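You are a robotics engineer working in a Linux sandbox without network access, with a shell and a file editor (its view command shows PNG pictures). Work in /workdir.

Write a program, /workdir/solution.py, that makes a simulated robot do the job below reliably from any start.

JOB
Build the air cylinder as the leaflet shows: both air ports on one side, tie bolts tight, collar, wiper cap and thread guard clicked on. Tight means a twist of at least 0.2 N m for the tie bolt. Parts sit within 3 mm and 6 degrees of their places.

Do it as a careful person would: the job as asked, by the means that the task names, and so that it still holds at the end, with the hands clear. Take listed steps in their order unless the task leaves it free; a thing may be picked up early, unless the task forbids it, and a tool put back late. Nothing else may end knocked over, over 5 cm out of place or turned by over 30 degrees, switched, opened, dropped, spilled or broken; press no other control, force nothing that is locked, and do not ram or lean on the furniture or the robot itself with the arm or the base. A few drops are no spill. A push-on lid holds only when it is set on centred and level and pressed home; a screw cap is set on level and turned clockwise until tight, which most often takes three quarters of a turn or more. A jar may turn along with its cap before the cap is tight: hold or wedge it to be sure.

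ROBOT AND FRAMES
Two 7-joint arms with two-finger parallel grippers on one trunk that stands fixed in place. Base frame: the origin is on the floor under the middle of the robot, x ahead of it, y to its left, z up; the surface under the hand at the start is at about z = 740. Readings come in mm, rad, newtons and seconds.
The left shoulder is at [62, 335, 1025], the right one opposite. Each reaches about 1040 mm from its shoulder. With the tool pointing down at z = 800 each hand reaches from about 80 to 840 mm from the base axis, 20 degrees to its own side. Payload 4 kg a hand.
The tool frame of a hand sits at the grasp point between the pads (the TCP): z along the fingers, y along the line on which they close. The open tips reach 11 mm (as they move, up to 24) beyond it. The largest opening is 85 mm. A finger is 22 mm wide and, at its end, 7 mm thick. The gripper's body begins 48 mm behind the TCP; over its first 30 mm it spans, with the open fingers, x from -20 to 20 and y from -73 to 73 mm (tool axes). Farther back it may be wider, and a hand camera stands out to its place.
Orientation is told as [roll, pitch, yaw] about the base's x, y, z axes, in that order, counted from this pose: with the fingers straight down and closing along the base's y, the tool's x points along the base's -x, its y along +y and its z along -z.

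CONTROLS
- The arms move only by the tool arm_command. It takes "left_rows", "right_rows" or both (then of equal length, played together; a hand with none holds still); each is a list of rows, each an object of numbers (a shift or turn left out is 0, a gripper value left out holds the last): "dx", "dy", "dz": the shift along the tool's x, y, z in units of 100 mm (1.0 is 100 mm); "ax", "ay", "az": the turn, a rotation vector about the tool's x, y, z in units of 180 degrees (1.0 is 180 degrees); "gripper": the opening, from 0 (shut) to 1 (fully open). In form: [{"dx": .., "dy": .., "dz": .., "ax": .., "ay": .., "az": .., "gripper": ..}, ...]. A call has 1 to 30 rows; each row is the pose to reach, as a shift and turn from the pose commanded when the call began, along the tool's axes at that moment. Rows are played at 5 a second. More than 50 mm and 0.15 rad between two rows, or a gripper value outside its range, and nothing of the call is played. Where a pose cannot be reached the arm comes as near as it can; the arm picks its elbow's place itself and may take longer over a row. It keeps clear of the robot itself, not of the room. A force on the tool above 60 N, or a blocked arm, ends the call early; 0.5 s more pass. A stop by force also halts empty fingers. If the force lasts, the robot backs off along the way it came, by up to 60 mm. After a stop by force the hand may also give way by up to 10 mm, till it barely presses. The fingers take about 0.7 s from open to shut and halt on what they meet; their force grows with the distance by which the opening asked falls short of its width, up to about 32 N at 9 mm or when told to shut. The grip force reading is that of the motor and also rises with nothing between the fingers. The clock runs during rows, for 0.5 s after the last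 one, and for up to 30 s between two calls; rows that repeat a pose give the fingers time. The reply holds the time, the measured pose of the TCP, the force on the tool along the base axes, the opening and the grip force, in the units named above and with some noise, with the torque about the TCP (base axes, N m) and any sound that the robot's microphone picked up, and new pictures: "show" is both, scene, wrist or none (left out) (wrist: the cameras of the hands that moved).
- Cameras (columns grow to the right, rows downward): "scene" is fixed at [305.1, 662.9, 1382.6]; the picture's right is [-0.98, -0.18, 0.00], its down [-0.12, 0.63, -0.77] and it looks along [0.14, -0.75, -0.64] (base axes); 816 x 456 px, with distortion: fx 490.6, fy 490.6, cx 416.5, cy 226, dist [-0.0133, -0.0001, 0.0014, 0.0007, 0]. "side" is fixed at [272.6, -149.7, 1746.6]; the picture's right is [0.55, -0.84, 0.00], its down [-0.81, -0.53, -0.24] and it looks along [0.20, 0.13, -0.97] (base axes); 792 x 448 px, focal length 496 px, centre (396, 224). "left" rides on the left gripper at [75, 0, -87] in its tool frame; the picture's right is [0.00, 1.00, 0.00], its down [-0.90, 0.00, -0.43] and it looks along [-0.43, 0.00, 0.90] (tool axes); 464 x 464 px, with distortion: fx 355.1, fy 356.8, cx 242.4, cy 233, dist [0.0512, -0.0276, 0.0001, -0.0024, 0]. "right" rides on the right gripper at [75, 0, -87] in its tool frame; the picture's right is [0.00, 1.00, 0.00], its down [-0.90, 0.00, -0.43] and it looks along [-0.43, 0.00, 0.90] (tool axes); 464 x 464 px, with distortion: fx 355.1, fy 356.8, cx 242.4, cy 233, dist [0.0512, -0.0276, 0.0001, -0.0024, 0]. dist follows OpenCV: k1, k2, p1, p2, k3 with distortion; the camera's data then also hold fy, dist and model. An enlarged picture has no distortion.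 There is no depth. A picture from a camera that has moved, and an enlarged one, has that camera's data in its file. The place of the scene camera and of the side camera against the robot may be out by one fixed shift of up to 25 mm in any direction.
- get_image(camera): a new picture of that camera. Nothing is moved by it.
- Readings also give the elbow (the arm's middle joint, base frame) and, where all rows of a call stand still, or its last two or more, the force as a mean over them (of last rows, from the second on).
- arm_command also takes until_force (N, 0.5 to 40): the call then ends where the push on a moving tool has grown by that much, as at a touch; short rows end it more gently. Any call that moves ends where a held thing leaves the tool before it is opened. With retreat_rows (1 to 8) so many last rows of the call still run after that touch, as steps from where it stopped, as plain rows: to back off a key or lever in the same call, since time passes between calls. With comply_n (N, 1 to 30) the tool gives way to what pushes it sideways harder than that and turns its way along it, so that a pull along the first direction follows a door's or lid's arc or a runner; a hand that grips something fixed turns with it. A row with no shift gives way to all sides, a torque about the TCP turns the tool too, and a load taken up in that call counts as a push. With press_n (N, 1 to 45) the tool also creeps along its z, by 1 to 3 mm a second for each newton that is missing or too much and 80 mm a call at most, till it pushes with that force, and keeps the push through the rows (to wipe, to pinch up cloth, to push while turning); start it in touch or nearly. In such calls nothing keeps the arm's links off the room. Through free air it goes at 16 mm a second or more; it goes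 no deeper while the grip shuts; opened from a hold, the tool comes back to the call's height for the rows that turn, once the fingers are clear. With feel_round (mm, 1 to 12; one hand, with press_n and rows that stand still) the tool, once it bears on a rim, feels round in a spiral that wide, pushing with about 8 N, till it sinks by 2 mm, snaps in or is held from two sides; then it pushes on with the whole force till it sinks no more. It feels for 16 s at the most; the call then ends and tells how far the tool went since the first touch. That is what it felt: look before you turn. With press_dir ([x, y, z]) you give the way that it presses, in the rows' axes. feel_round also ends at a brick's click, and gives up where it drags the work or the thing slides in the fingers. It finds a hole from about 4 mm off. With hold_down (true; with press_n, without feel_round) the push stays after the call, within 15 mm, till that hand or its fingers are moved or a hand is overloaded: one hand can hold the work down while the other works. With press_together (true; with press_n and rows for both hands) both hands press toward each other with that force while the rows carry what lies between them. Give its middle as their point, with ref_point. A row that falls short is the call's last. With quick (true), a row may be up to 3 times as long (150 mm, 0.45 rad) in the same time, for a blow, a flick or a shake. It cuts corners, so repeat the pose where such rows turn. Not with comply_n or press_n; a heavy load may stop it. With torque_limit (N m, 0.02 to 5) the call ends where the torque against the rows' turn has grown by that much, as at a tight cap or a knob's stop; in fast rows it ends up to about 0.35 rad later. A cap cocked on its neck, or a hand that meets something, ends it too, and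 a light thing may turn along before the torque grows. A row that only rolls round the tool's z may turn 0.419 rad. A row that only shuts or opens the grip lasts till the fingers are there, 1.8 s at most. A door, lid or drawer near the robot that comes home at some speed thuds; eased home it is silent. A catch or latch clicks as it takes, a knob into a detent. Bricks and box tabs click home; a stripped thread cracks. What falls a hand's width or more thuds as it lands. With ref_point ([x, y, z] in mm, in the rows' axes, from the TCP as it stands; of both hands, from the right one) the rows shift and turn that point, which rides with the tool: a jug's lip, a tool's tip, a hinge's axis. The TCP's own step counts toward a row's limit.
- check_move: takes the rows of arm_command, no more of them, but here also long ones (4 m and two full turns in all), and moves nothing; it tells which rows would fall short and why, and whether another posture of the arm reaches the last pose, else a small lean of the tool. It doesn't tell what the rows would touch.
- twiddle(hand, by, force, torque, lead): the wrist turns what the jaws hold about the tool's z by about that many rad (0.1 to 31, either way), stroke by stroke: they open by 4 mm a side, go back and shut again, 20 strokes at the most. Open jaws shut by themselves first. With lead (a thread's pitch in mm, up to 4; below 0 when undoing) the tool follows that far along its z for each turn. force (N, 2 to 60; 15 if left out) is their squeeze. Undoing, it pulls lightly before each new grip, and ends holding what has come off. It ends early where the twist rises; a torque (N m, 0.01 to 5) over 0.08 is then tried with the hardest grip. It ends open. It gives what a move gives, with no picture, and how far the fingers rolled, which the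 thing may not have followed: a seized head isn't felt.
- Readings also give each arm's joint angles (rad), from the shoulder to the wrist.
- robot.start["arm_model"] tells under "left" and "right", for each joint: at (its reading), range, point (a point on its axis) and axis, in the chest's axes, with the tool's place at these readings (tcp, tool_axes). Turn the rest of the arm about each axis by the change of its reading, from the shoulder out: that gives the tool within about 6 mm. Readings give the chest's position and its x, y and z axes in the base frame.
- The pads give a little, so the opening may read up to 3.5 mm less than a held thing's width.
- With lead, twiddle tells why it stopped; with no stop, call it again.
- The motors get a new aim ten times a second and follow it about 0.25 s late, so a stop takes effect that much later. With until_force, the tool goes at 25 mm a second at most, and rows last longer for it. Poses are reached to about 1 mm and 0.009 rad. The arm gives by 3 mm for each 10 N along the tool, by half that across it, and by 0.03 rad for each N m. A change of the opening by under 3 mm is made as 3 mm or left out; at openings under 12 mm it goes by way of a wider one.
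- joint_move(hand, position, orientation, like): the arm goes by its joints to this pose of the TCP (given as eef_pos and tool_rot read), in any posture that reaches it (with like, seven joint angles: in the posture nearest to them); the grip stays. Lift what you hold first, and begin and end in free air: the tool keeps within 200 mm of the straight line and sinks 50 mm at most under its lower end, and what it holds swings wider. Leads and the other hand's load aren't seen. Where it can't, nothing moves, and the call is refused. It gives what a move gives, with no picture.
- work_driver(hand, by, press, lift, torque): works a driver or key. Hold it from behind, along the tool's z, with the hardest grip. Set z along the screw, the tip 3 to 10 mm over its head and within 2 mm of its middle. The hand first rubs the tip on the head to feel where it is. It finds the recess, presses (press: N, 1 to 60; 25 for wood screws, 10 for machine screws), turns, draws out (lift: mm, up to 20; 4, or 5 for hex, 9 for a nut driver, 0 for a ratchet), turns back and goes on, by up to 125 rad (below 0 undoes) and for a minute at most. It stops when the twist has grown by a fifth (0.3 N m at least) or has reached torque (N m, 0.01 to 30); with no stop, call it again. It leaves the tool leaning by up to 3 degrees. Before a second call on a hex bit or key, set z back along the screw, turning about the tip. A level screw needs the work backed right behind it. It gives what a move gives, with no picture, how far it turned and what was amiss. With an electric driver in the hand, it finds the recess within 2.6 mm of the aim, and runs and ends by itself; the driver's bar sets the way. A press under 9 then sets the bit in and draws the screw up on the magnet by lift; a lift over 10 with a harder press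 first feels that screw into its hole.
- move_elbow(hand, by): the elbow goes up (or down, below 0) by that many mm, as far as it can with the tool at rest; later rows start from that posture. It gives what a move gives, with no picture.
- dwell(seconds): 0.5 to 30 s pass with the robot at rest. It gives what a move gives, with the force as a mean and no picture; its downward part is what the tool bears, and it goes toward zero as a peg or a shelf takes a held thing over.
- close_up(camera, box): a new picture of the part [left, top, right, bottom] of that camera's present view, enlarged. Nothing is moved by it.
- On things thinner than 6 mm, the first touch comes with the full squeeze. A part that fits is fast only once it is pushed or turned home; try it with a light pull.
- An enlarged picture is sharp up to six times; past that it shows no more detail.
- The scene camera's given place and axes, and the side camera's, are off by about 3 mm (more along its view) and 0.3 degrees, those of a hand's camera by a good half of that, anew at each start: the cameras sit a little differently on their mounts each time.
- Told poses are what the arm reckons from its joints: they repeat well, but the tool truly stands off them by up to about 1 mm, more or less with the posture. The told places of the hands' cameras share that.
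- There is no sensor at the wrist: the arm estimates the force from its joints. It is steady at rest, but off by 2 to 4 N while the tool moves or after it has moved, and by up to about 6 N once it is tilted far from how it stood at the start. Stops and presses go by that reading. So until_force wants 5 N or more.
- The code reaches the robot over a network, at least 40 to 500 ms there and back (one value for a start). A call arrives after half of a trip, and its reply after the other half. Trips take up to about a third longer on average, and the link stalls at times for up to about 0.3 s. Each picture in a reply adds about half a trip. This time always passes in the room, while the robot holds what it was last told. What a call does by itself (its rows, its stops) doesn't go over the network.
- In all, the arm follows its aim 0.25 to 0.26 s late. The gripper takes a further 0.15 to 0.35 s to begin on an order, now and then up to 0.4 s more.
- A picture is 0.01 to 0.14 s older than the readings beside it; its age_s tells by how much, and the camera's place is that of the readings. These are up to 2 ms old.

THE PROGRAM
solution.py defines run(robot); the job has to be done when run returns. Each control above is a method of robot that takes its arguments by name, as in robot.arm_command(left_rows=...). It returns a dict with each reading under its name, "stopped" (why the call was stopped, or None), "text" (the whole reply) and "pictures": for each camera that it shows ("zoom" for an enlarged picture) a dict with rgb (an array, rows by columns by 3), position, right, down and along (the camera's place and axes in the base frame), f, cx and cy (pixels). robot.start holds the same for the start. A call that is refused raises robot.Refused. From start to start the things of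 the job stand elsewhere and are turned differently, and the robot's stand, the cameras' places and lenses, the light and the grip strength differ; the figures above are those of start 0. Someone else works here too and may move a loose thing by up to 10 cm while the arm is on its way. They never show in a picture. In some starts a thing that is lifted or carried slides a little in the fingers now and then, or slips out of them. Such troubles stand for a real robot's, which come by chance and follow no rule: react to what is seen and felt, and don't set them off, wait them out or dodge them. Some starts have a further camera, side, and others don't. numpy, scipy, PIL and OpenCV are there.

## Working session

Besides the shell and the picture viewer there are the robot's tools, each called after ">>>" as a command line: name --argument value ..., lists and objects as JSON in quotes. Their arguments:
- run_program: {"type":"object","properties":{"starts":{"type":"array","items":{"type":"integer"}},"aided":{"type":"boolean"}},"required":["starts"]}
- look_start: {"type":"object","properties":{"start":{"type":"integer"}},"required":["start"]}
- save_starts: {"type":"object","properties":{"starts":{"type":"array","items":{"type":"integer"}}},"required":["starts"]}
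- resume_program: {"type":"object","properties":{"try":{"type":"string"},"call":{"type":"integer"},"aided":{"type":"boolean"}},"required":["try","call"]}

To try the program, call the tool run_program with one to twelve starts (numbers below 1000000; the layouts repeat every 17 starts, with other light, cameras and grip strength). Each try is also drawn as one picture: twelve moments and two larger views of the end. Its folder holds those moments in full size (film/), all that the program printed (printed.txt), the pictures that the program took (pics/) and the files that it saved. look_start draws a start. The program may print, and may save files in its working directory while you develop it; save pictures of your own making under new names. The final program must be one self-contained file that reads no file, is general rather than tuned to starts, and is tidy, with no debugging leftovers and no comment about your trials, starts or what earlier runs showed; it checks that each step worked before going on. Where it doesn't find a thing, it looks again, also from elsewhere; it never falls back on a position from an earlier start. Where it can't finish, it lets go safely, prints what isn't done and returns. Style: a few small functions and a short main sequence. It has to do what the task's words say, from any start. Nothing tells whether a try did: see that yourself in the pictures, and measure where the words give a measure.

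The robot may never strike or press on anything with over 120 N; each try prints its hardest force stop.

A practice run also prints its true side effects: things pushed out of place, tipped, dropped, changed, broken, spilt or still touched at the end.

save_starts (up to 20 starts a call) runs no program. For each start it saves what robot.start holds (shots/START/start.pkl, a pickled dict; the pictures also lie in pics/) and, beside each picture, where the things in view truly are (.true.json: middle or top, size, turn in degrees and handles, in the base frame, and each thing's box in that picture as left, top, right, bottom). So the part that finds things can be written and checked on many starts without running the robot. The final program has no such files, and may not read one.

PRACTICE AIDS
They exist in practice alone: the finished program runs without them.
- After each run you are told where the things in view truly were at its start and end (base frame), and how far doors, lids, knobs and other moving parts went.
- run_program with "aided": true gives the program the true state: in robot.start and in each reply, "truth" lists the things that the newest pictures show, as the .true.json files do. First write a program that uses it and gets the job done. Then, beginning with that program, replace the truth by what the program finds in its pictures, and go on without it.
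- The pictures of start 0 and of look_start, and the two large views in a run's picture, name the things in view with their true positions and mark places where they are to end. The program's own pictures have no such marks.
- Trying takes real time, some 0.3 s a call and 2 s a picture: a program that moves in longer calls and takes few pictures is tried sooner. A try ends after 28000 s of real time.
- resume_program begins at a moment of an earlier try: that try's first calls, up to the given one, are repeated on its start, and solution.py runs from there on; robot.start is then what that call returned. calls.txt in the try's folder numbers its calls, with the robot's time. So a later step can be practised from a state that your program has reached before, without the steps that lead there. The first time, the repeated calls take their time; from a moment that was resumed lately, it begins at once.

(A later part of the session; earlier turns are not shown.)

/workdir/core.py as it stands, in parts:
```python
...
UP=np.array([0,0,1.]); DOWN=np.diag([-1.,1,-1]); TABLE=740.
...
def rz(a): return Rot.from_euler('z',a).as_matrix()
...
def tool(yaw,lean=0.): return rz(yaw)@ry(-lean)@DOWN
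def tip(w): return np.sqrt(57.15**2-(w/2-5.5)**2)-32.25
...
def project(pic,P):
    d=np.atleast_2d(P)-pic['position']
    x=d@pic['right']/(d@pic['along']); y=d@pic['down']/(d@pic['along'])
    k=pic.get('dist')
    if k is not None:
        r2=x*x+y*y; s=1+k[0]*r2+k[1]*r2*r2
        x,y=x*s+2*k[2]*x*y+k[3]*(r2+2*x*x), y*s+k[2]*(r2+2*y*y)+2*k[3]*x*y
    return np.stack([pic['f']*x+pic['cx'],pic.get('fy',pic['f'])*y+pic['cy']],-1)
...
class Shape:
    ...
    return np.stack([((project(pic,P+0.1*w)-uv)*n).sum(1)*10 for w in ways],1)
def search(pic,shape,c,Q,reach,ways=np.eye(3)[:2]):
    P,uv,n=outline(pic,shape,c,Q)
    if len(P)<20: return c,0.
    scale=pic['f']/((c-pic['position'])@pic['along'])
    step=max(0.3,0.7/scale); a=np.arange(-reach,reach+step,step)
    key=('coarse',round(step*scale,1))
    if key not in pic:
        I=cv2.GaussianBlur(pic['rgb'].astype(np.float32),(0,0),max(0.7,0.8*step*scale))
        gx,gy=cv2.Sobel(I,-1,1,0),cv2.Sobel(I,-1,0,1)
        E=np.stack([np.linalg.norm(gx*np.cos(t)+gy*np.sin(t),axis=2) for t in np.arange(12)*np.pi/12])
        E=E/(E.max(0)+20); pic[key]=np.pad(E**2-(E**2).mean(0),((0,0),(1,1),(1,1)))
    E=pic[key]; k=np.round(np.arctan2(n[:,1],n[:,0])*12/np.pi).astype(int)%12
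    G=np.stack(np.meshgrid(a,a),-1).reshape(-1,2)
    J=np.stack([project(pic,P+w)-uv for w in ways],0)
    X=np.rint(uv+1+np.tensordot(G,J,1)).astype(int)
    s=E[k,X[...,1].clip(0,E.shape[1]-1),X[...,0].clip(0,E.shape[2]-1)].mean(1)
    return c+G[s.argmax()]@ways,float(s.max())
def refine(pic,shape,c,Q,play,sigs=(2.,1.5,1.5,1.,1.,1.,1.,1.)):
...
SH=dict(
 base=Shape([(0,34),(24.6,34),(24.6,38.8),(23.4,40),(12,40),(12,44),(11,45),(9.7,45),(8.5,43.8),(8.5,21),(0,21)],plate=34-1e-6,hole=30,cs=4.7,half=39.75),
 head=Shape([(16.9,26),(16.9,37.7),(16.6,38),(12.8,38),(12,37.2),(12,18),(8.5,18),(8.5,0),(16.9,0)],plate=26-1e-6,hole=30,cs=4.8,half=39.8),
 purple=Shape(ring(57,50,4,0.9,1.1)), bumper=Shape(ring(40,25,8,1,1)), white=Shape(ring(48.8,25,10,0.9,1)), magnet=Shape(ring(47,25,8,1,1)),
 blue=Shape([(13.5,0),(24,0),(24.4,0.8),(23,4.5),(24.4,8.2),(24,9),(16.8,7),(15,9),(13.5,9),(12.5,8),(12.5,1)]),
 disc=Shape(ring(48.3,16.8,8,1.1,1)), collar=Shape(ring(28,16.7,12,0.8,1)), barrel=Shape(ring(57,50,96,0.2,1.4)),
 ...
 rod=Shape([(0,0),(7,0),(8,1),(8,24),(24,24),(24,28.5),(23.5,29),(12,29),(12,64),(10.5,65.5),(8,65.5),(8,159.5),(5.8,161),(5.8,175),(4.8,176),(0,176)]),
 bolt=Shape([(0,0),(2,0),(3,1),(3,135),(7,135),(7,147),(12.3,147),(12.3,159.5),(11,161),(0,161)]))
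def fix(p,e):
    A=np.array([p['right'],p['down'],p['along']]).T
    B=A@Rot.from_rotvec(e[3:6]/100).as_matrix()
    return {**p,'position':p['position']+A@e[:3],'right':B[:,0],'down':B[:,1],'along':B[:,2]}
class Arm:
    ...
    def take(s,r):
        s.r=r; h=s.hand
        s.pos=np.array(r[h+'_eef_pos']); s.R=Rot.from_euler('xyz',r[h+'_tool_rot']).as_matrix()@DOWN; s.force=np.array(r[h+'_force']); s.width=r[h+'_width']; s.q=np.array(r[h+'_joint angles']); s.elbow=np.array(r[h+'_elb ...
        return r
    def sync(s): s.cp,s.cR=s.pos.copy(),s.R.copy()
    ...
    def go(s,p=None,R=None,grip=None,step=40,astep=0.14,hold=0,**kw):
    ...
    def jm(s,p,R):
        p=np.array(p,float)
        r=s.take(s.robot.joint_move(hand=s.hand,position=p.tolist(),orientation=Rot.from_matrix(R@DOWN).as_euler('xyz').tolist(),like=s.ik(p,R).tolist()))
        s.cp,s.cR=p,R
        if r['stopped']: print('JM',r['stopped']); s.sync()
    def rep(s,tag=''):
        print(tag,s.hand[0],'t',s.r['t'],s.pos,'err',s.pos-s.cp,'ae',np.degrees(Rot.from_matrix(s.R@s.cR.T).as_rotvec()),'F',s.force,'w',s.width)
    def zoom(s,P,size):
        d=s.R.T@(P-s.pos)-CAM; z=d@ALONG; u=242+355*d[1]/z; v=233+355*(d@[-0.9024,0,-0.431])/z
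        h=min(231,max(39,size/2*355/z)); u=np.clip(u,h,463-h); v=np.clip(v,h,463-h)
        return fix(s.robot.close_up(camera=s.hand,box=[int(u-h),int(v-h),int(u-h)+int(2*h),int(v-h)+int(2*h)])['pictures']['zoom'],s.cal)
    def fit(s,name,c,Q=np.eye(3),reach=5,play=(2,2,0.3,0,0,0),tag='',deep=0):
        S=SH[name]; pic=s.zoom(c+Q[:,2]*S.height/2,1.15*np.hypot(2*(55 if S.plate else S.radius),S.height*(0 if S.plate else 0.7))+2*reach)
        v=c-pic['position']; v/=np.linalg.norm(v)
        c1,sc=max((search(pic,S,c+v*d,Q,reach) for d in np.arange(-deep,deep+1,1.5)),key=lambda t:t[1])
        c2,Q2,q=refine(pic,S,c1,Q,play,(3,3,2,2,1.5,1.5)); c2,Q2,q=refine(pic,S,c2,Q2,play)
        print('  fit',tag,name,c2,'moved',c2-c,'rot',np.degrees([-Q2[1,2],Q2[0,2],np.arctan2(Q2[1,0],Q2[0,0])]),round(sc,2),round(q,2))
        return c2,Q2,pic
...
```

View /workdir/m1.png

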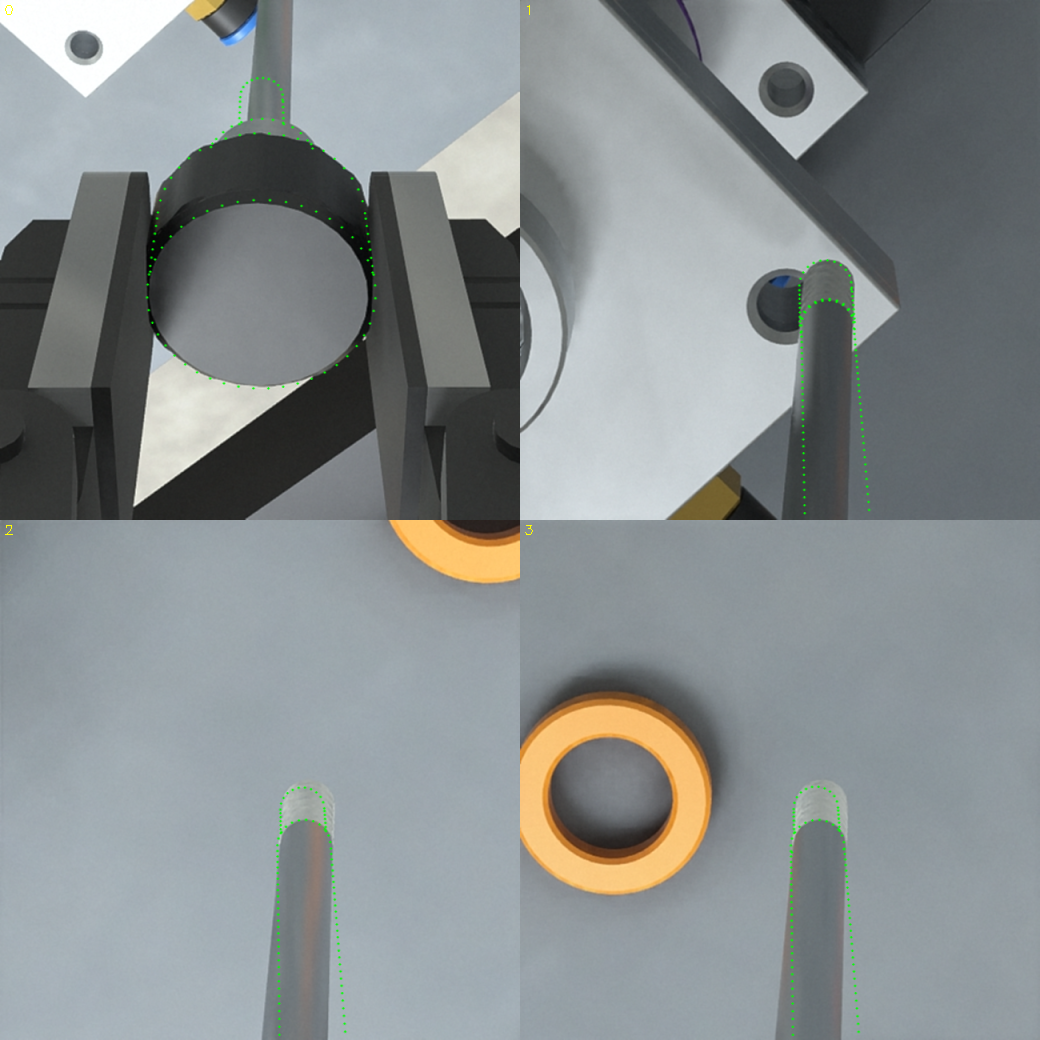

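```bash
cd /workdir && python - <<'E'
s=open('core.py').read()
s=s.replace("def search(pic,shape,c,Q,reach,ways=np.eye(3)[:2]):","def search(pic,shape,c,Q,reach,ways=np.eye(3)[:2],pivot=None):")
s=s.replace("    J=np.stack([project(pic,P+w)-uv for w in ways],0)","    share=1 if pivot is None else 1-((P-c)@Q[:,2:])/pivot\n    J=np.stack([project(pic,P+share*w)-uv for w in ways],0)")
s=s.replace("bolt=Shape([(0,0),(2,0),(3,1),(3,135),(7,135),(7,147),(12.3,147),(12.3,159.5),(11,161),(0,161)]))","bolt=Shape([(0,0),(2.5,0),(3,.5),(3,16),(3,135),(7,135),(7,147),(12.3,147),(12.3,161),(0,161)]),knob=Shape([(0,0),(12.2,0),(12.2,14),(0,14)]))")
s=s.replace("def fix(p,e):","""def swing(a,b): 
    a,b=a/np.linalg.norm(a),b/np.linalg.norm(b); return Rot.from_rotvec(np.cross(a,b)).as_matrix()
def fix(p,e):""")
open('core.py','w').write(s)
E
cat >> exp_common.py <<'E'
def say(r): print('\n'.join(l[:300] for l in r['text'].split('\n') if not l.startswith(('left_','right_','chest','left joints','right joints','stops so'))))
def bolt_in_hand(A,top):
    c,_,_=A.fit('knob',A.pos+A.R@top-[0,0,14],reach=3,play=(2,2,.3,0,0,0)); knob=c+[0,0,7]
    foot=knob-[0,0,154]; pic=A.zoom(foot+[0,0,10],50)
    foot,s=search(pic,SH['bolt'],foot,np.eye(3),10,pivot=154); Q=swing(UP,knob-foot)
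    f2,Q2,q=refine(pic,SH['bolt'],foot,Q,(1,1,0,.003,.003,0)); print('  tip',foot-knob,s,f2-foot,q)
    return A.R.T@(f2-A.pos),A.R.T@(knob-A.pos)
E
cat > exp4.py <<'E'
def run(robot):
    L,Rr=Arm(robot,'left'),Arm(robot,'right')
    L.cal=np.array([0.902,1.327,1.745,-0.116,0.094,0]); Rr.cal=np.array([0.582,1.003,-4.846,-0.092,0.06,0]); B=np.array([447.65,128.95,740.])
    A=Rr; hole=B+rz(0.013)@[-30,-30,157]; R=tool(2.4)
    A.go(hole+[0,0,187]+R@[0,0,0]+[8,8,0],R,hold=2)
    h,k=bolt_in_hand(A,np.array([0,0,16.]))
    R=swing(R@(k-h),UP)@R; A.go(hole+[0,0,4]-R@h,R,hold=2); A.rep('over'); h,k=bolt_in_hand(A,k+[0,0,-7])
    A.go(hole+[0,0,3]-R@h,hold=1); A.go(hole+[0,0,-15]-R@h,step=4,until_force=6); A.rep('in')
    p=hole-R@h; A.go(p+[0,0,-115],step=5,until_force=8); A.rep('mid'); A.go(p+[0,0,-150],step=4,until_force=6); A.rep('down'); print('tip',A.pos+A.R@h)
    z=(A.pos+A.R@h)[2]
    A.go(grip=36,hold=2); R=tool(2.4); A.go([*hole[:2],z+149+tip(24)],R,hold=1); A.fit('knob',np.array([*hole[:2],z+147]),play=(2,2,2,0,0,0),deep=3)
    for i in range(3):
        r=A.take(robot.twiddle(hand='right',by=25,force=25,torque=0.3,lead=1.0)); say(r); A.rep('tw'); print(A.q); A.sync()
        A.fit('knob',np.array([*hole[:2],z+145]),play=(2,2,2,0,0,0),deep=6)
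        if 'twist' in r['text']: break
E
cat core.py exp_common.py exp4.py > solution.py; tail -1 runs/019_start0/calls.txt
```

```text
279 478.0 s close_up
```

>>> resume_program --try "018_start0" --call 271

```text
start 0: the program ran to its end; ended at 675 s after 19 calls; force stops 0; side effects: none; picture: runs/020_start0/film.png
truly, at the start (base frame, mm): cylinder base middle [439.0, 129.0, 762.0], turned -89.0 degrees; barrel seal middle [565.0, -40.0, 755.0], turned -90.0 degrees; bumper ring middle [342.0, 76.0, 744.0], turned -72.0 degrees; piston rod middle [309.0, -172.0, 828.0], turned -171.0 degrees; piston seal middle [372.0, -254.0, 744.0], turned -135.0 degrees; guide ring middle [477.0, -140.0, 745.0], turned -15.0 degrees; magnet ring middle [317.0, 264.0, 744.0], turned 68.0 degrees; piston seal middle [393.0, -172.0, 744.0], turned 82.0 degrees; piston disc middle [365.0, -69.0, 744.0], turned -164.0 degrees; cylinder barrel middle [508.0, 306.0, 788.0], turned 102.0 degrees; stepped seal middle [560.0, 150.0, 745.0], turned 162.0 degrees; cylinder head middle [414.0, -362.0, 759.0], turned 96.0 degrees; guide bush middle [652.0, -257.0, 753.0], turned 63.0 degrees; tie bolt middle [566.0, -111.0, 826.0], turned -90.0 degrees; tie bolt middle [566.0, -167.0, 826.0], turned -90.0 degrees; tie bolt middle [566.0, -223.0, 826.0], turned -90.0 degrees
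truly, at the end (base frame, mm): cylinder base middle [439.0, 129.0, 762.0], turned -90.0 degrees; barrel seal middle [448.0, 129.0, 776.0], turned -90.0 degrees; bumper ring middle [355.0, 7.0, 744.0], turned -67.0 degrees; piston rod middle [448.0, 129.0, 849.0], turned -157.0 degrees; cylinder barrel middle [447.0, 129.0, 826.0], turned 102.0 degrees; cylinder head middle [440.0, 128.0, 891.0], turned -90.0 degrees; guide bush middle [652.0, -257.0, 753.0], turned 63.0 degrees; tie bolt middle [418.0, 99.0, 844.0], turned -130.0 degrees; tie bolt middle [566.0, -167.0, 826.0], turned -90.0 degrees; tie bolt middle [566.0, -223.0, 826.0], turned -90.0 degrees; tie bolt middle [566.0, -279.0, 826.0], turned -90.0 degrees; wiper cap middle [294.0, -240.0, 746.0], turned 99.0 degrees; thread guard middle [287.0, -80.0, 749.0], turned -16.0 degrees; green tube plug middle [350.0, 452.0, 747.0], turned 5.0 degrees; air cylinder leaflet middle [766.0, 64.0, 873.0], turned -90.0 degrees; blue tube plug middle [395.0, 464.0, 747.0], turned 5.0 degrees
  fit  knob [ 424.12  107.89 1051.37] moved [-1.9   1.11 -1.34] rot [-0. -0. -0.] 0.2 0.18
  tip [  -4.    -2.8 -154. ] 0.3219720999795912 [-0.11  0.03 -0.  ] 0.5795438297406205
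over r t 476.8 [ 419.2   97.3 1078.2] err [-0.07  0.27 -1.23] ae [0.2  0.33 0.18] F [ 0.3  1.1 -1.6] w 25.3
  fit  knob [ 417.85   99.17 1046.77] moved [ 0.17  0.4  -0.09] rot [-0. -0.  0.] 0.21 0.15
  tip [  -1.     0.5 -154. ] 0.2854922656178417 [ 0.17 -0.1  -0.  ] 0.5105256982845114
in r t 479.9 [ 419.5   97.4 1059.4] err [ 0.31  0.48 -1.05] ae [0.16 0.29 0.29] F [0.3 0.7 0.2] w 25.3
mid r t 484.5 [418.9  97.1 959.1] err [-0.29  0.18 -1.35] ae [0.16 0.29 0.18] F [-1.3  0.6  0.3] w 25.3
   > stopped in row 6 (right hand): the force on the tool changed by as much as was asked; the commanded pose now lies on the row's line, as far along as the tool got
down r t 486.2 [418.3  97.4 946.7] err [0. 0. 0.] ae [0. 0. 0.] F [-0.9  1.2  1.6] w 24.9
tip [416.24  99.55 768.26]
  fit  knob [417.1   99.98 914.95] moved [-0.95  1.42 -0.32] rot [-0.  0. -0.] 0.25 0.09
t: 551.9
fingers rolled: 14.137
strokes: 6
tw r t 551.9 [418.3  98.8 939.6] err [ 0.26  0.24 -2.19] ae [ -0.16   0.89 -90.18] F [-1.3  0.  -0.9] w 37.6
[ 1.12  0.7   0.48  1.25 -0.33  1.27 -2.95]
  fit  knob [415.92  96.63 917.63] moved [-2.12 -1.93  4.37] rot [ 0.  0. -0.] 0.25 0.3
t: 613.0
fingers rolled: 12.566
strokes: 5
tw r t 613.0 [417.5  98.6 937.7] err [-0.8 -0.2 -1.9] ae [-0.33 -0.95  0.06] F [ 1.2  1.3 -0.6] w 37.6
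[ 1.15  0.7   0.52  1.26 -0.34  1.26 -2.94]
  fit  knob [415.52  96.54 915.35] moved [-2.52 -2.02  2.08] rot [ 0.  0. -0.] 0.25 0.25
t: 674.8
fingers rolled: 12.566
strokes: 5
tw r t 674.8 [417.7  99.  936.4] err [ 0.2  0.4 -1.3] ae [-0.24 -0.17 -0.06] F [-1.3  1.4 -0.1] w 37.6
[ 1.16  0.7   0.54  1.26 -0.35  1.26 -2.94]
  fit  knob [415.61  96.65 913.43] moved [-2.43 -1.91  0.17] rot [-0.  0. -0.] 0.24 0.21
```

```bash
cd /workdir && tail -1 runs/020_start0/calls.txt; cat > exp4.py <<'E'
def run(robot):
    L,Rr=Arm(robot,'left'),Arm(robot,'right')
    L.cal=np.array([0.902,1.327,1.745,-0.116,0.094,0]); Rr.cal=np.array([0.582,1.003,-4.846,-0.092,0.06,0]); B=np.array([447.65,128.95,740.])
    A=Rr
    for i in range(2):
        r=A.take(robot.twiddle(hand='right',by=25,force=25,torque=0.35,lead=1.0)); say(r); A.rep('tw'); print(r['stopped'],r['right_ft_torque'],[k for k in r if 'left' not in k and 'right' not in k]); A.sync()
        if r['fingers rolled']<10: break
    A.go(A.cp+[0,0,60],hold=1); H,HQ,_=A.fit('head',B+[0,0,131],rz(np.pi),play=(2,2,2,.03,.03,0.05),deep=3)
    A.go(A.cp+[0,0,50])
    c=np.array([566,-167,745.]); R=tool(1.57); p=c+[0,0,149]-R@[0,0,tip(24)]
    A.jm(p+[0,0,130],R); A.go(p+[0,0,50],grip=42,hold=2); c,Q,_=A.fit('knob',c+[0,0,147],reach=6)
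    p=c+[0,0,2]-R@[0,0,tip(24)]; A.go(p+[0,0,15],step=15); A.go(p,step=5,until_force=6)
    A.go(grip=0,hold=1); A.rep('grip'); top=A.R.T@(c+[0,0,14]-A.pos)
    A.go(p+[0,0,50],step=10); A.go([*p[:2],1140],hold=2)
    hole=H+HQ@[-30,-30,26]; R=tool(2.4); A.jm([*hole[:2],1140],R); A.go(hole+[0,0,187],hold=2)
    h,k=bolt_in_hand(A,top)
    R=swing(R@(k-h),UP)@R; A.go(hole+[0,0,4]-R@h,R,hold=2); A.rep('over'); h,k=bolt_in_hand(A,k+[0,0,-7])
    A.go(hole+[0,0,3]-R@h,hold=1); A.go(hole+[0,0,-15]-R@h,step=4,until_force=6); A.rep('in')
    p=hole-R@h; A.go(p+[0,0,-115],step=5,until_force=8); A.rep('mid'); A.go(p+[0,0,-150],step=4,until_force=6); A.rep('down'); print('tip',A.pos+A.R@h)
    z=(A.pos+A.R@h)[2]
    A.go(grip=36,hold=2)
    az=np.arctan2(hole[1]+330,hole[0]-60); p=np.array([*hole[:2],z+150+tip(24)]); y=2.4
    def roll(y0,y1,dz,grip,**kw):
        n=int(np.ceil(abs(y1-y0)/0.41)); p0=A.cp.copy()
        rows=[]
        for k in range(1,n+1):
            row=A.row(p0+[0,0,dz*k/n],A.cR,grip); row['az']=-(y1-y0)*k/n/np.pi; rows.append(row)
        r=A.take(robot.arm_command(right_rows=rows,**kw)); A.cp=p0+[0,0,dz]; A.cR=tool(y1)
        if r['stopped']: say(r); A.sync()
        return r
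    A.go(p,tool(y),hold=1)
    for i in range(12):
        roll(y,az+5.6,0,36); A.go(grip=0); 
        r=roll(az+5.6,az+0.7,-0.78,0,torque_limit=0.15); y=az+0.7; A.rep('roll'); print(r['right_ft_torque'],A.q[[2,6]])
        if r['stopped']: break
        A.go(grip=36)
    r=A.take(robot.twiddle(hand='right',by=6,force=25,torque=0.35,lead=1.0)); say(r); A.rep('tw')
E
cat core.py exp_common.py exp4.py > solution.py
```

```text
290 674.9 s close_up
```

>>> resume_program --try "020_start0" --call 290

```text
start 0: the program crashed; ended at 718 s after 13 calls; force stops 0; side effects: cyl bolt1 is still touched; picture: runs/021_start0/film.png
truly, at the start (base frame, mm): cylinder base middle [439.0, 129.0, 762.0], turned -89.0 degrees; barrel seal middle [565.0, -40.0, 755.0], turned -90.0 degrees; bumper ring middle [342.0, 76.0, 744.0], turned -72.0 degrees; piston rod middle [309.0, -172.0, 828.0], turned -171.0 degrees; piston seal middle [372.0, -254.0, 744.0], turned -135.0 degrees; guide ring middle [477.0, -140.0, 745.0], turned -15.0 degrees; magnet ring middle [317.0, 264.0, 744.0], turned 68.0 degrees; piston seal middle [393.0, -172.0, 744.0], turned 82.0 degrees; piston disc middle [365.0, -69.0, 744.0], turned -164.0 degrees; cylinder barrel middle [508.0, 306.0, 788.0], turned 102.0 degrees; stepped seal middle [560.0, 150.0, 745.0], turned 162.0 degrees; cylinder head middle [414.0, -362.0, 759.0], turned 96.0 degrees; guide bush middle [652.0, -257.0, 753.0], turned 63.0 degrees; tie bolt middle [566.0, -111.0, 826.0], turned -90.0 degrees; tie bolt middle [566.0, -167.0, 826.0], turned -90.0 degrees; tie bolt middle [566.0, -223.0, 826.0], turned -90.0 degrees
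truly, at the end (base frame, mm): cylinder base middle [439.0, 129.0, 762.0], turned -90.0 degrees; barrel seal middle [448.0, 129.0, 776.0], turned -91.0 degrees; bumper ring middle [355.0, 7.0, 744.0], turned -67.0 degrees; cylinder barrel middle [448.0, 129.0, 826.0], turned 101.0 degrees; cylinder head middle [440.0, 128.0, 892.0], turned -91.0 degrees; guide bush middle [652.0, -257.0, 753.0], turned 63.0 degrees; tie bolt middle [418.0, 99.0, 844.0], turned 47.0 degrees; tie bolt middle [565.0, -167.0, 1047.0], turned -90.0 degrees; tie bolt middle [566.0, -223.0, 826.0], turned -90.0 degrees; tie bolt middle [566.0, -279.0, 826.0], turned -90.0 degrees; wiper cap middle [294.0, -240.0, 746.0], turned 99.0 degrees; thread guard middle [287.0, -80.0, 749.0], turned -16.0 degrees; green tube plug middle [350.0, 452.0, 747.0], turned 5.0 degrees; blue tube plug middle [395.0, 464.0, 747.0], turned 5.0 degrees; yellow tube plug middle [305.0, 488.0, 747.0], turned 5.0 degrees; red tube plug middle [440.0, 476.0, 747.0], turned 5.0 degrees
t: 703.7
fingers rolled: 2.601
strokes: 3
stopped: the twist at the wrist rose to the torque asked for
tw r t 703.7 [417.6  98.9 936.1] err [-0.1  0.1 -0.3] ae [-0.31  0.16 30.54] F [ 0.4  0.4 -0.8] w 37.6
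the twist at the wrist rose to the torque asked for [-0.13, -0.03, 0.0] ['stopped', 'text', 't', 'chest position', 'chest axes', 'fingers rolled', 'strokes', 'pictures']
  fit  head [449.24 129.07 872.72] moved [1.59 0.12 1.72] rot [  3.4   -3.12 178.84] 0.16 0.45
  fit  knob [ 566.8  -168.4   892.18] moved [ 0.8  -1.4   0.18] rot [ 0.  0. -0.] 0.28 0.1
grip r t 714.7 [ 566.9 -168.4  918.3] err [ 0.1  -0.   -0.41] ae [ 0.17  0.11 -0.06] F [-0.8  1.   0.7] w 24.9
Traceback (most recent call last):
  File "solution.py", line 229, in run
    hole=H+HQ@[-30,-30,26]; R=tool(2.4); A.jm([*hole[:2],1140],R); A.go(hole+[0,0,187],hold=2)
                                         ~~~~^^^^^^^^^^^^^^^^^^^^
  File "solution.py", line 156, in jm
    r=s.take(s.robot.joint_move(hand=s.hand,position=p.tolist(),orientation=Rot.from_matrix(R@DOWN).as_euler('xyz').tolist(),like=s.ik(p,R).tolist()))
             ~~~~~~~~~~~~~~~~~~^^^^^^^^^^^^^^^^^^^^^^^^^^^^^^^^^^^^^^^^^^^^^^^^^^^^^^^^^^^^^^^^^^^^^^^^^^^^^^^^^^^^^^^^^^^^^^^^^^^^^^^^^^^^^^^^^^^^^^
Refused: it found no way there; nothing moved
```

```bash
cd /workdir; head -30 runs/021_start0/printed.txt | cut -c1-250
```

```text
t: 703.7
fingers rolled: 2.601
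strokes: 3
stopped: the twist at the wrist rose to the torque asked for
tw r t 703.7 [417.6  98.9 936.1] err [-0.1  0.1 -0.3] ae [-0.31  0.16 30.54] F [ 0.4  0.4 -0.8] w 37.6
the twist at the wrist rose to the torque asked for [-0.13, -0.03, 0.0] ['stopped', 'text', 't', 'chest position', 'chest axes', 'fingers rolled', 'strokes', 'pictures']
  fit  head [449.24 129.07 872.72] moved [1.59 0.12 1.72] rot [  3.4   -3.12 178.84] 0.16 0.45
  fit  knob [ 566.8  -168.4   892.18] moved [ 0.8  -1.4   0.18] rot [ 0.  0. -0.] 0.28 0.1
grip r t 714.7 [ 566.9 -168.4  918.3] err [ 0.1  -0.   -0.41] ae [ 0.17  0.11 -0.06] F [-0.8  1.   0.7] w 24.9
Traceback (most recent call last):
  File "solution.py", line 229, in run
    hole=H+HQ@[-30,-30,26]; R=tool(2.4); A.jm([*hole[:2],1140],R); A.go(hole+[0,0,187],hold=2)
                                         ~~~~^^^^^^^^^^^^^^^^^^^^
  File "solution.py", line 156, in jm
    r=s.take(s.robot.joint_move(hand=s.hand,position=p.tolist(),orientation=Rot.from_matrix(R@DOWN).as_euler('xyz').tolist(),like=s.ik(p,R).tolist()))
             ~~~~~~~~~~~~~~~~~~^^^^^^^^^^^^^^^^^^^^^^^^^^^^^^^^^^^^^^^^^^^^^^^^^^^^^^^^^^^^^^^^^^^^^^^^^^^^^^^^^^^^^^^^^^^^^^^^^^^^^^^^^^^^^^^^^^^^^^
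Refused: it found no way there; nothing moved
```

```bash
cd /workdir
grep -n "" runs/018_start0/calls.txt | sed -n '244,256p'; cat > exp4.py <<'E'
def roll(A,y0,y1,dz,grip,**kw):
    n=int(np.ceil(abs(y1-y0)/0.41)); p0=A.cp.copy(); rows=[]
    for k in range(1,n+1):
        row=A.row(p0+[0,0,dz*k/n],A.cR,grip); row['az']=-(y1-y0)*k/n/np.pi; rows.append(row)
    r=A.take(A.robot.arm_command(right_rows=rows,**kw)); A.cp=p0+[0,0,dz]; A.cR=tool(y1)
    if r['stopped']: say(r); A.sync()
    return r
def yawof(A): return np.arctan2(-A.cR[1,0],-A.cR[0,0])
def run(robot):
    L,Rr=Arm(robot,'left'),Arm(robot,'right')
    L.cal=np.array([0.902,1.327,1.745,-0.116,0.094,0]); Rr.cal=np.array([0.582,1.003,-4.846,-0.092,0.06,0]); B=np.array([447.65,128.95,740.])
    A=Rr; H=B+[0,0,131]; HQ=rz(np.pi+0.013)
    for by,off,strokes in ((-111,(-30,30),6),(-167,(30,-30),9)):
        c=np.array([566,by,745.]); R=tool(1.57); p=c+[0,0,149]-R@[0,0,tip(24)]
        A.jm(p+[0,0,130],R); A.go(p+[0,0,50],grip=42,hold=2); c,Q,_=A.fit('knob',c+[0,0,147],reach=6)
        p=c+[0,0,2]-R@[0,0,tip(24)]; A.go(p+[0,0,15],step=15); A.go(p,step=5,until_force=6)
        A.go(grip=0,hold=1); top=A.R.T@(c+[0,0,14]-A.pos)
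        A.go(p+[0,0,50],step=10); A.go([*p[:2],1130],hold=2)
        hole=B+rz(0.013)@[*off,157]; R=tool(2.4); A.jm([400,0,1130],R); A.go(hole+[0,0,187],hold=2)
        h,k=bolt_in_hand(A,top)
        R=swing(R@(k-h),UP)@R; A.go(hole+[0,0,4]-R@h,R,hold=2); h,k=bolt_in_hand(A,k+[0,0,-7])
        A.go(hole+[0,0,3]-R@h,hold=1); A.go(hole+[0,0,-15]-R@h,step=4,until_force=6)
        p=hole-R@h; A.go(p+[0,0,-115],step=5,until_force=8); A.go(p+[0,0,-150],step=4,until_force=6); print('tip',A.pos+A.R@h,top)
        z=A.pos[2]-top[2]-161
        A.go(grip=36,hold=2)
        az=np.arctan2(hole[1]+330,hole[0]-60); p=np.array([*hole[:2],z+151+tip(24)]); y=2.4
        A.go(p,tool(y),hold=1)
        for i in range(strokes):
            roll(A,y,az+5.6,0,36); A.go(grip=0)
            r=roll(A,az+5.6,az+0.7,-0.78,0,torque_limit=0.12); y=az+(yawof(A)-az)%(2*np.pi); print(i,r['t'],r['right_ft_torque'],r['right_force'],A.q[[2,6]],A.width,y-az)
            A.go(grip=36)
            if r['stopped']: break
        A.go([*hole[:2],1000],tool(y),hold=1); A.fit('head',H,HQ,play=(2,2,2,.03,.03,0.05),deep=3)
        A.go(A.cp+[0,0,50])
E
cat core.py exp_common.py exp4.py > solution.py
```

```text
244:244 430.4 s close_up
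245:245 437.4 s joint_move
246:246 438.6 s arm_command
247:247 438.8 s close_up
248:248 440.0 s arm_command
249:249 444.2 s arm_command
250:250 445.8 s arm_command
251:251 447.0 s arm_command
252:252 447.1 s close_up
253:253 448.4 s arm_command
254:254 455.5 s joint_move
255:255 456.9 s arm_command
256:256 457.0 s close_up
```

>>> resume_program --try "018_start0" --call 253

```text
start 0: the program ran to its end; ended at 573 s after 65 calls; force stops 0; side effects: none; picture: runs/022_start0/film.png
truly, at the start (base frame, mm): cylinder base middle [439.0, 129.0, 762.0], turned -89.0 degrees; barrel seal middle [565.0, -40.0, 755.0], turned -90.0 degrees; bumper ring middle [342.0, 76.0, 744.0], turned -72.0 degrees; piston rod middle [309.0, -172.0, 828.0], turned -171.0 degrees; piston seal middle [372.0, -254.0, 744.0], turned -135.0 degrees; guide ring middle [477.0, -140.0, 745.0], turned -15.0 degrees; magnet ring middle [317.0, 264.0, 744.0], turned 68.0 degrees; piston seal middle [393.0, -172.0, 744.0], turned 82.0 degrees; piston disc middle [365.0, -69.0, 744.0], turned -164.0 degrees; cylinder barrel middle [508.0, 306.0, 788.0], turned 102.0 degrees; stepped seal middle [560.0, 150.0, 745.0], turned 162.0 degrees; cylinder head middle [414.0, -362.0, 759.0], turned 96.0 degrees; guide bush middle [652.0, -257.0, 753.0], turned 63.0 degrees; tie bolt middle [566.0, -111.0, 826.0], turned -90.0 degrees; tie bolt middle [566.0, -167.0, 826.0], turned -90.0 degrees; tie bolt middle [566.0, -223.0, 826.0], turned -90.0 degrees
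truly, at the end (base frame, mm): cylinder base middle [440.0, 129.0, 762.0], turned -89.0 degrees; barrel seal middle [448.0, 128.0, 776.0], turned -91.0 degrees; bumper ring middle [355.0, 7.0, 744.0], turned -67.0 degrees; piston rod middle [448.0, 129.0, 849.0], turned -157.0 degrees; piston disc middle [448.0, 129.0, 831.0], turned -171.0 degrees; cylinder barrel middle [448.0, 128.0, 826.0], turned 102.0 degrees; stepped seal middle [448.0, 128.0, 873.0], turned 158.0 degrees; cylinder head middle [440.0, 128.0, 890.0], turned -90.0 degrees; guide bush middle [652.0, -257.0, 753.0], turned 63.0 degrees; tie bolt middle [417.0, 159.0, 854.0], turned -75.0 degrees; tie bolt middle [478.0, 99.0, 849.0], turned 38.0 degrees; tie bolt middle [566.0, -223.0, 826.0], turned -90.0 degrees; tie bolt middle [566.0, -279.0, 826.0], turned -90.0 degrees; lock collar middle [448.0, 129.0, 841.0], turned -30.0 degrees; wiper cap middle [294.0, -240.0, 746.0], turned 99.0 degrees; thread guard middle [287.0, -80.0, 749.0], turned -16.0 degrees
  fit  knob [ 566.56 -112.22  891.83] moved [ 0.56 -1.22 -0.17] rot [ 0. -0. -0.] 0.24 0.16
  fit  knob [ 416.45  158.99 1055.97] moved [-0.71  0.41 -1.26] rot [-0. -0.  0.] 0.18 0.13
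  tip [  -2.5    0.5 -154. ] 0.32240318201154383 [ 0.02  0.08 -0.  ] 0.6024904813809712
  fit  knob [ 417.8   158.07 1047.76] moved [ 0.17  0.09 -0.49] rot [-0. -0. -0.] 0.18 0.17
  tip [  -2.8    2.9 -154. ] 0.2910351741483307 [ 0.04 -0.    0.  ] 0.5292702347145828
   > stopped in row 4 (right hand): the force on the tool changed by as much as was asked; the commanded pose now lies on the row's line, as far along as the tool got
   > stopped in row 3 (right hand): the force on the tool changed by as much as was asked; the commanded pose now lies on the row's line, as far along as the tool got
   > stopped in row 4 (right hand): the force on the tool changed by as much as was asked; the commanded pose now lies on the row's line, as far along as the tool got
tip [416.8  159.01 771.38] [-0.03  0.14 12.67]
t: 492.1
stopped in row 3 (right hand): the torque grew by the amount asked; the commanded pose is now the measured one
0 492.1 [-0.09, 0.07, -0.01] [0.9, 0.5, 1.0] [-0.7   1.59] 24.3 5.015788223970169
  fit  head [448.1  129.16 871.42] moved [0.45 0.21 0.42] rot [   0.12    0.14 -179.86] 0.2 0.39
  fit  knob [ 566.89 -168.31  892.26] moved [ 0.89 -1.31  0.26] rot [0. 0. 0.] 0.28 0.12
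  fit  knob [ 477.18   99.38 1055.34] moved [-0.95  0.3  -1.71] rot [-0. -0.  0.] 0.17 0.14
  tip [  -2.5    1.1 -154. ] 0.28999074509154477 [-0.09  0.1  -0.  ] 0.5054694681837146
  fit  knob [ 477.8    98.94 1047.71] moved [-0.14  0.14 -0.32] rot [-0. -0.  0.] 0.2 0.15
  tip [   0.2   -0.7 -154. ] 0.3137060239476117 [ 0.16 -0.08 -0.  ] 0.4140539636229352
   > stopped in row 6 (right hand): the force on the tool changed by as much as was asked; the commanded pose now lies on the row's line, as far along as the tool got
tip [477.36  98.77 768.31] [ 0.21 -0.14 12.44]
0 544.8 [0.22, 0.01, 0.03] [-0.2, 2.1, -0.2] [ 1.07 -1.98] 24.9 0.6999999999999998
1 559.1 [0.12, -0.07, 0.07] [-0.4, 3.6, 1.1] [ 1.13 -1.97] 24.9 0.6999999999999998
t: 569.2
stopped in row 4 (right hand): the torque grew by the amount asked; the commanded pose is now the measured one
2 569.2 [-0.02, -0.02, 0.04] [0.2, -0.2, 0.4] [-0.15  1.03] 24.9 4.232446730305317
  fit  head [448.85 128.26 871.08] moved [ 1.2  -0.69  0.08] rot [  -0.4    -0.1  -179.63] 0.23 0.48
```

```bash
cd /workdir; head -20 runs/022_start0/printed.txt | cut -c1-200; tail -1 runs/022_start0/calls.txt
```

```text
  fit  knob [ 566.56 -112.22  891.83] moved [ 0.56 -1.22 -0.17] rot [ 0. -0. -0.] 0.24 0.16
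  fit  knob [ 416.45  158.99 1055.97] moved [-0.71  0.41 -1.26] rot [-0. -0.  0.] 0.18 0.13
  tip [  -2.5    0.5 -154. ] 0.32240318201154383 [ 0.02  0.08 -0.  ] 0.6024904813809712
  fit  knob [ 417.8   158.07 1047.76] moved [ 0.17  0.09 -0.49] rot [-0. -0. -0.] 0.18 0.17
  tip [  -2.8    2.9 -154. ] 0.2910351741483307 [ 0.04 -0.    0.  ] 0.5292702347145828
   > stopped in row 4 (right hand): the force on the tool changed by as much as was asked; the commanded pose now lies on the row's line, as far along as the tool got
   > stopped in row 3 (right hand): the force on the tool changed by as much as was asked; the commanded pose now lies on the row's line, as far along as the tool got
   > stopped in row 4 (right hand): the force on the tool changed by as much as was asked; the commanded pose now lies on the row's line, as far along as the tool got
tip [416.8  159.01 771.38] [-0.03  0.14 12.67]
t: 492.1
stopped in row 3 (right hand): the torque grew by the amount asked; the commanded pose is now the measured one
0 492.1 [-0.09, 0.07, -0.01] [0.9, 0.5, 1.0] [-0.7   1.59] 24.3 5.015788223970169
  fit  head [448.1  129.16 871.42] moved [0.45 0.21 0.42] rot [   0.12    0.14 -179.86] 0.2 0.39
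  fit  knob [ 566.89 -168.31  892.26] moved [ 0.89 -1.31  0.26] rot [0. 0. 0.] 0.28 0.12
  fit  knob [ 477.18   99.38 1055.34] moved [-0.95  0.3  -1.71] rot [-0. -0.  0.] 0.17 0.14
  tip [  -2.5    1.1 -154. ] 0.28999074509154477 [-0.09  0.1  -0.  ] 0.5054694681837146
  fit  knob [ 477.8    98.94 1047.71] moved [-0.14  0.14 -0.32] rot [-0. -0.  0.] 0.2 0.15
  tip [   0.2   -0.7 -154. ] 0.3137060239476117 [ 0.16 -0.08 -0.  ] 0.4140539636229352
   > stopped in row 6 (right hand): the force on the tool changed by as much as was asked; the commanded pose now lies on the row's line, as far along as the tool got
tip [477.36  98.77 768.31] [ 0.21 -0.14 12.44]
318 573.0 s arm_command
```

```bash
cd /workdir
cat > exp4.py <<'E'
def yawof(A): return np.arctan2(-A.cR[1,0],-A.cR[0,0])
def run(robot):
    L,Rr=Arm(robot,'left'),Arm(robot,'right')
    L.cal=np.array([0.902,1.327,1.745,-0.116,0.094,0]); Rr.cal=np.array([0.582,1.003,-4.846,-0.092,0.06,0]); B=np.array([447.65,128.95,740.])
    A=Rr; H=B+[0,0,131]; HQ=rz(np.pi+0.013); holes=[]
    for by,off in ((-111,(-30,30)),(-167,(30,-30)),(-223,(-30,-30))):
        c=np.array([566,by,745.]); R=tool(1.57); p=c+[0,0,149]-R@[0,0,tip(24)]
        A.jm(p+[0,0,130],R); A.go(p+[0,0,50],grip=42,hold=2); c,Q,_=A.fit('knob',c+[0,0,147],reach=6)
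        p=c+[0,0,2]-R@[0,0,tip(24)]; A.go(p+[0,0,15],step=15); A.go(p,step=5,until_force=6)
        A.go(grip=0,hold=1); top=A.R.T@(np.array([*c[:2],906.1])-A.pos)
        A.go(p+[0,0,50],step=10); A.go([*p[:2],1130],hold=2)
        hole=B+rz(0.013)@[*off,157]; R=tool(2.4); A.jm([400,0,1130],R); A.go(hole+[0,0,187],hold=2); holes.append(hole)
        h,k=bolt_in_hand(A,top)
        R=swing(R@(k-h),UP)@R; A.go(hole+[0,0,4]-R@h,R,hold=2); A.zoom(hole,50)
        A.go(hole+[0,0,-15]-R@h,step=3,until_force=6)
        p=hole-R@h; A.go(p+[0,0,-115],step=5,until_force=8); A.go(p+[0,0,-150],step=2,until_force=5); z=A.pos[2]-top[2]-161; print('tip',z)
        A.go(grip=36,hold=2); A.go(A.cp+[0,0,25]); A.go([*hole[:2],962],tool(2.4),grip=0,hold=1); A.go(A.cp+[0,0,-15],step=1.5,until_force=5); print('knob top',A.pos[2]-tip(0)); A.go(A.cp+[0,0,25])
        A.go(grip=36,hold=3);A.go([*hole[:2],z+151+tip(24)],tool(2.4),hold=1)
        left=3.8*2*np.pi
        while left>0.2:
            r=A.take(robot.twiddle(hand='right',by=left,force=25,torque=0.3,lead=1.0)); left-=r['fingers rolled']; A.sync(); print(r['t'],r['fingers rolled'],r['stopped'],A.q[[2,6]])
            if r['stopped']: break
        A.go(A.cp+[0,0,25]); A.go([*hole[:2],962],grip=0,hold=1); A.go(A.cp+[0,0,-20],step=1.5,until_force=5); print('knob top',A.pos[2]-tip(0)); A.go(A.cp+[0,0,70])
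    for rnd in range(6):
        n=0
        for hole in holes:
            A.go(grip=36,hold=2); A.jm([*hole[:2],985],tool(4.2)); A.go([*hole[:2],916+tip(24)],step=15,hold=1)
            r=A.take(robot.twiddle(hand='right',by=2.5,force=25,torque=0.3,lead=1.0)); A.sync(); print(rnd,r['t'],r['fingers rolled'],r['strokes'],bool(r['stopped'])); n+=bool(r['stopped'])
            A.go(A.cp+[0,0,45])
        A.jm(H+[0,0,130],tool(3.3)); A.go(hold=1); A.fit('head',H,HQ,play=(2,2,2,.03,.03,0.05),deep=3)
        if n==3: break
    A.go(A.cp+[0,0,50])
E
cat core.py exp_common.py exp4.py > solution.py
```

```text
(no output)
```

>>> resume_program --try "018_start0" --call 253

```text
start 0: the program ran to its end; ended at 1327 s after 199 calls; force stops 0; side effects: none; picture: runs/023_start0/film.png
truly, at the start (base frame, mm): cylinder base middle [439.0, 129.0, 762.0], turned -89.0 degrees; barrel seal middle [565.0, -40.0, 755.0], turned -90.0 degrees; bumper ring middle [342.0, 76.0, 744.0], turned -72.0 degrees; piston rod middle [309.0, -172.0, 828.0], turned -171.0 degrees; piston seal middle [372.0, -254.0, 744.0], turned -135.0 degrees; guide ring middle [477.0, -140.0, 745.0], turned -15.0 degrees; magnet ring middle [317.0, 264.0, 744.0], turned 68.0 degrees; piston seal middle [393.0, -172.0, 744.0], turned 82.0 degrees; piston disc middle [365.0, -69.0, 744.0], turned -164.0 degrees; cylinder barrel middle [508.0, 306.0, 788.0], turned 102.0 degrees; stepped seal middle [560.0, 150.0, 745.0], turned 162.0 degrees; cylinder head middle [414.0, -362.0, 759.0], turned 96.0 degrees; guide bush middle [652.0, -257.0, 753.0], turned 63.0 degrees; tie bolt middle [566.0, -111.0, 826.0], turned -90.0 degrees; tie bolt middle [566.0, -167.0, 826.0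], turned -90.0 degrees; tie bolt middle [566.0, -223.0, 826.0], turned -90.0 degrees
truly, at the end (base frame, mm): cylinder base middle [440.0, 129.0, 762.0], turned -89.0 degrees; barrel seal middle [447.0, 128.0, 776.0], turned -91.0 degrees; bumper ring middle [355.0, 7.0, 744.0], turned -67.0 degrees; piston rod middle [448.0, 128.0, 849.0], turned -157.0 degrees; cylinder barrel middle [447.0, 128.0, 826.0], turned 102.0 degrees; cylinder head middle [439.0, 128.0, 890.0], turned -89.0 degrees; guide bush middle [652.0, -257.0, 753.0], turned 63.0 degrees; tie bolt middle [417.0, 158.0, 844.0], turned -100.0 degrees; tie bolt middle [478.0, 99.0, 844.0], turned -72.0 degrees; tie bolt middle [418.0, 98.0, 844.0], turned -94.0 degrees; tie bolt middle [566.0, -279.0, 826.0], turned -90.0 degrees; wiper cap middle [294.0, -240.0, 746.0], turned 99.0 degrees; thread guard middle [287.0, -80.0, 749.0], turned -16.0 degrees; green tube plug middle [350.0, 452.0, 747.0], turned 5.0 degrees; blue tube plug middle [395.0, 464.0, 747.0], turned 5.0 degrees; yellow tube plug middle [305.0, 488.0, 747.0], turned 5.0 degrees
anged by as much as was asked; the commanded pose now lies on the row's line, as far along as the tool got
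tip 770.3999440426858
   > stopped in row 8 (right hand): the force on the tool changed by as much as was asked; the commanded pose now lies on the row's line, as far along as the tool got
knob top 930.1652700630476
715.5 13.963 None [ 0.44 -2.75]
772.6 9.913 None [-0.14 -0.35]
   > stopped in row 11 (right hand): the force on the tool changed by as much as was asked; the commanded pose now lies on the row's line, as far along as the tool got
knob top 926.5652700630477
  fit  knob [ 566.87 -224.37  892.24] moved [ 0.87 -1.37  0.24] rot [0. 0. 0.] 0.28 0.11
  fit  knob [ 417.03   99.33 1055.47] moved [-1.09 -0.14 -1.23] rot [-0. -0.  0.] 0.17 0.11
  tip [  -2.5    0.8 -154. ] 0.2914006683795216 [ 0.15 -0.06 -0.  ] 0.6551862245413156
   > stopped in row 10 (right hand): the force on the tool changed by as much as was asked; the commanded pose now lies on the row's line, as far along as the tool got
tip 770.09845675274
   > stopped in row 8 (right hand): the force on the tool changed by as much as was asked; the commanded pose now lies on the row's line, as far along as the tool got
knob top 930.4652700630477
879.8 14.137 None [ 0.5  -2.97]
936.3 9.739 None [-0.15 -0.46]
   > stopped in row 9 (right hand): the force on the tool changed by as much as was asked; the commanded pose now lies on the row's line, as far along as the tool got
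knob top 926.4652700630477
0 956.1 2.496 2 False
0 976.2 2.496 2 False
0 995.9 2.496 2 False
  fit  head [447.6  128.72 870.52] moved [-0.05 -0.23 -0.48] rot [  -0.05    0.39 -178.91] 0.22 0.42
1 1017.4 2.496 2 False
1 1037.8 2.496 2 False
1 1057.2 2.496 2 False
  fit  head [447.51 128.62 870.46] moved [-0.14 -0.33 -0.54] rot [  -0.12    0.27 -178.93] 0.23 0.43
2 1078.7 2.496 2 False
2 1098.7 2.496 2 False
2 1118.1 2.496 2 False
  fit  head [447.44 128.77 870.35] moved [-0.21 -0.18 -0.65] rot [  -0.17    0.22 -178.95] 0.22 0.45
3 1139.9 2.496 2 False
3 1160.5 2.496 2 False
3 1180.2 2.496 2 False
  fit  head [447.51 128.79 870.38] moved [-0.14 -0.16 -0.62] rot [  -0.06    0.11 -179.04] 0.23 0.45
4 1201.8 2.496 2 False
4 1222.1 2.496 2 False
4 1241.5 2.496 2 False
  fit  head [447.37 128.46 870.27] moved [-0.28 -0.49 -0.73] rot [  -0.11   -0.11 -179.01] 0.22 0.45
5 1271.6 1.92 3 True
5 1298.3 1.553 3 True
5 1321.8 1.92 3 True
  fit  head [447.51 128.07 869.91] moved [-0.14 -0.88 -1.09] rot [   0.04   -0.36 -179.36] 0.23 0.45
```

```bash
cd /workdir; head -32 runs/023_start0/printed.txt | grep -v "stopped in" | cut -c1-200; tail -1 runs/023_start0/calls.txt
```

```text
  fit  knob [ 566.54 -112.22  891.85] moved [ 0.54 -1.22 -0.15] rot [ 0. -0. -0.] 0.23 0.15
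  fit  knob [ 416.27  158.75 1055.71] moved [-0.8   0.02 -1.49] rot [-0. -0.  0.] 0.18 0.11
  tip [  -1.9    0.5 -154. ] 0.3239890656745764 [ 0.08 -0.05 -0.  ] 0.4521875947529281
tip 770.0001949008398
knob top 930.1652700630476
551.3 13.788 None [ 0.39 -2.73]
609.9 10.088 None [-0.13 -0.48]
knob top 926.6652700630476
  fit  knob [ 567.01 -168.55  892.19] moved [ 1.01 -1.55  0.19] rot [ 0.  0. -0.] 0.28 0.11
  fit  knob [ 477.05  100.27 1055.63] moved [-0.85  0.67 -1.47] rot [-0. -0.  0.] 0.18 0.11
  tip [  -3.1   -1.  -154. ] 0.29618204029535594 [-0.12  0.06 -0.  ] 0.46662741581263956
tip 770.3999440426858
knob top 930.1652700630476
715.5 13.963 None [ 0.44 -2.75]
772.6 9.913 None [-0.14 -0.35]
knob top 926.5652700630477
  fit  knob [ 566.87 -224.37  892.24] moved [ 0.87 -1.37  0.24] rot [0. 0. 0.] 0.28 0.11
  fit  knob [ 417.03   99.33 1055.47] moved [-1.09 -0.14 -1.23] rot [-0. -0.  0.] 0.17 0.11
  tip [  -2.5    0.8 -154. ] 0.2914006683795216 [ 0.15 -0.06 -0.  ] 0.6551862245413156
tip 770.09845675274
knob top 930.4652700630477
879.8 14.137 None [ 0.5  -2.97]
936.3 9.739 None [-0.15 -0.46]
452 1326.7 s arm_command
```

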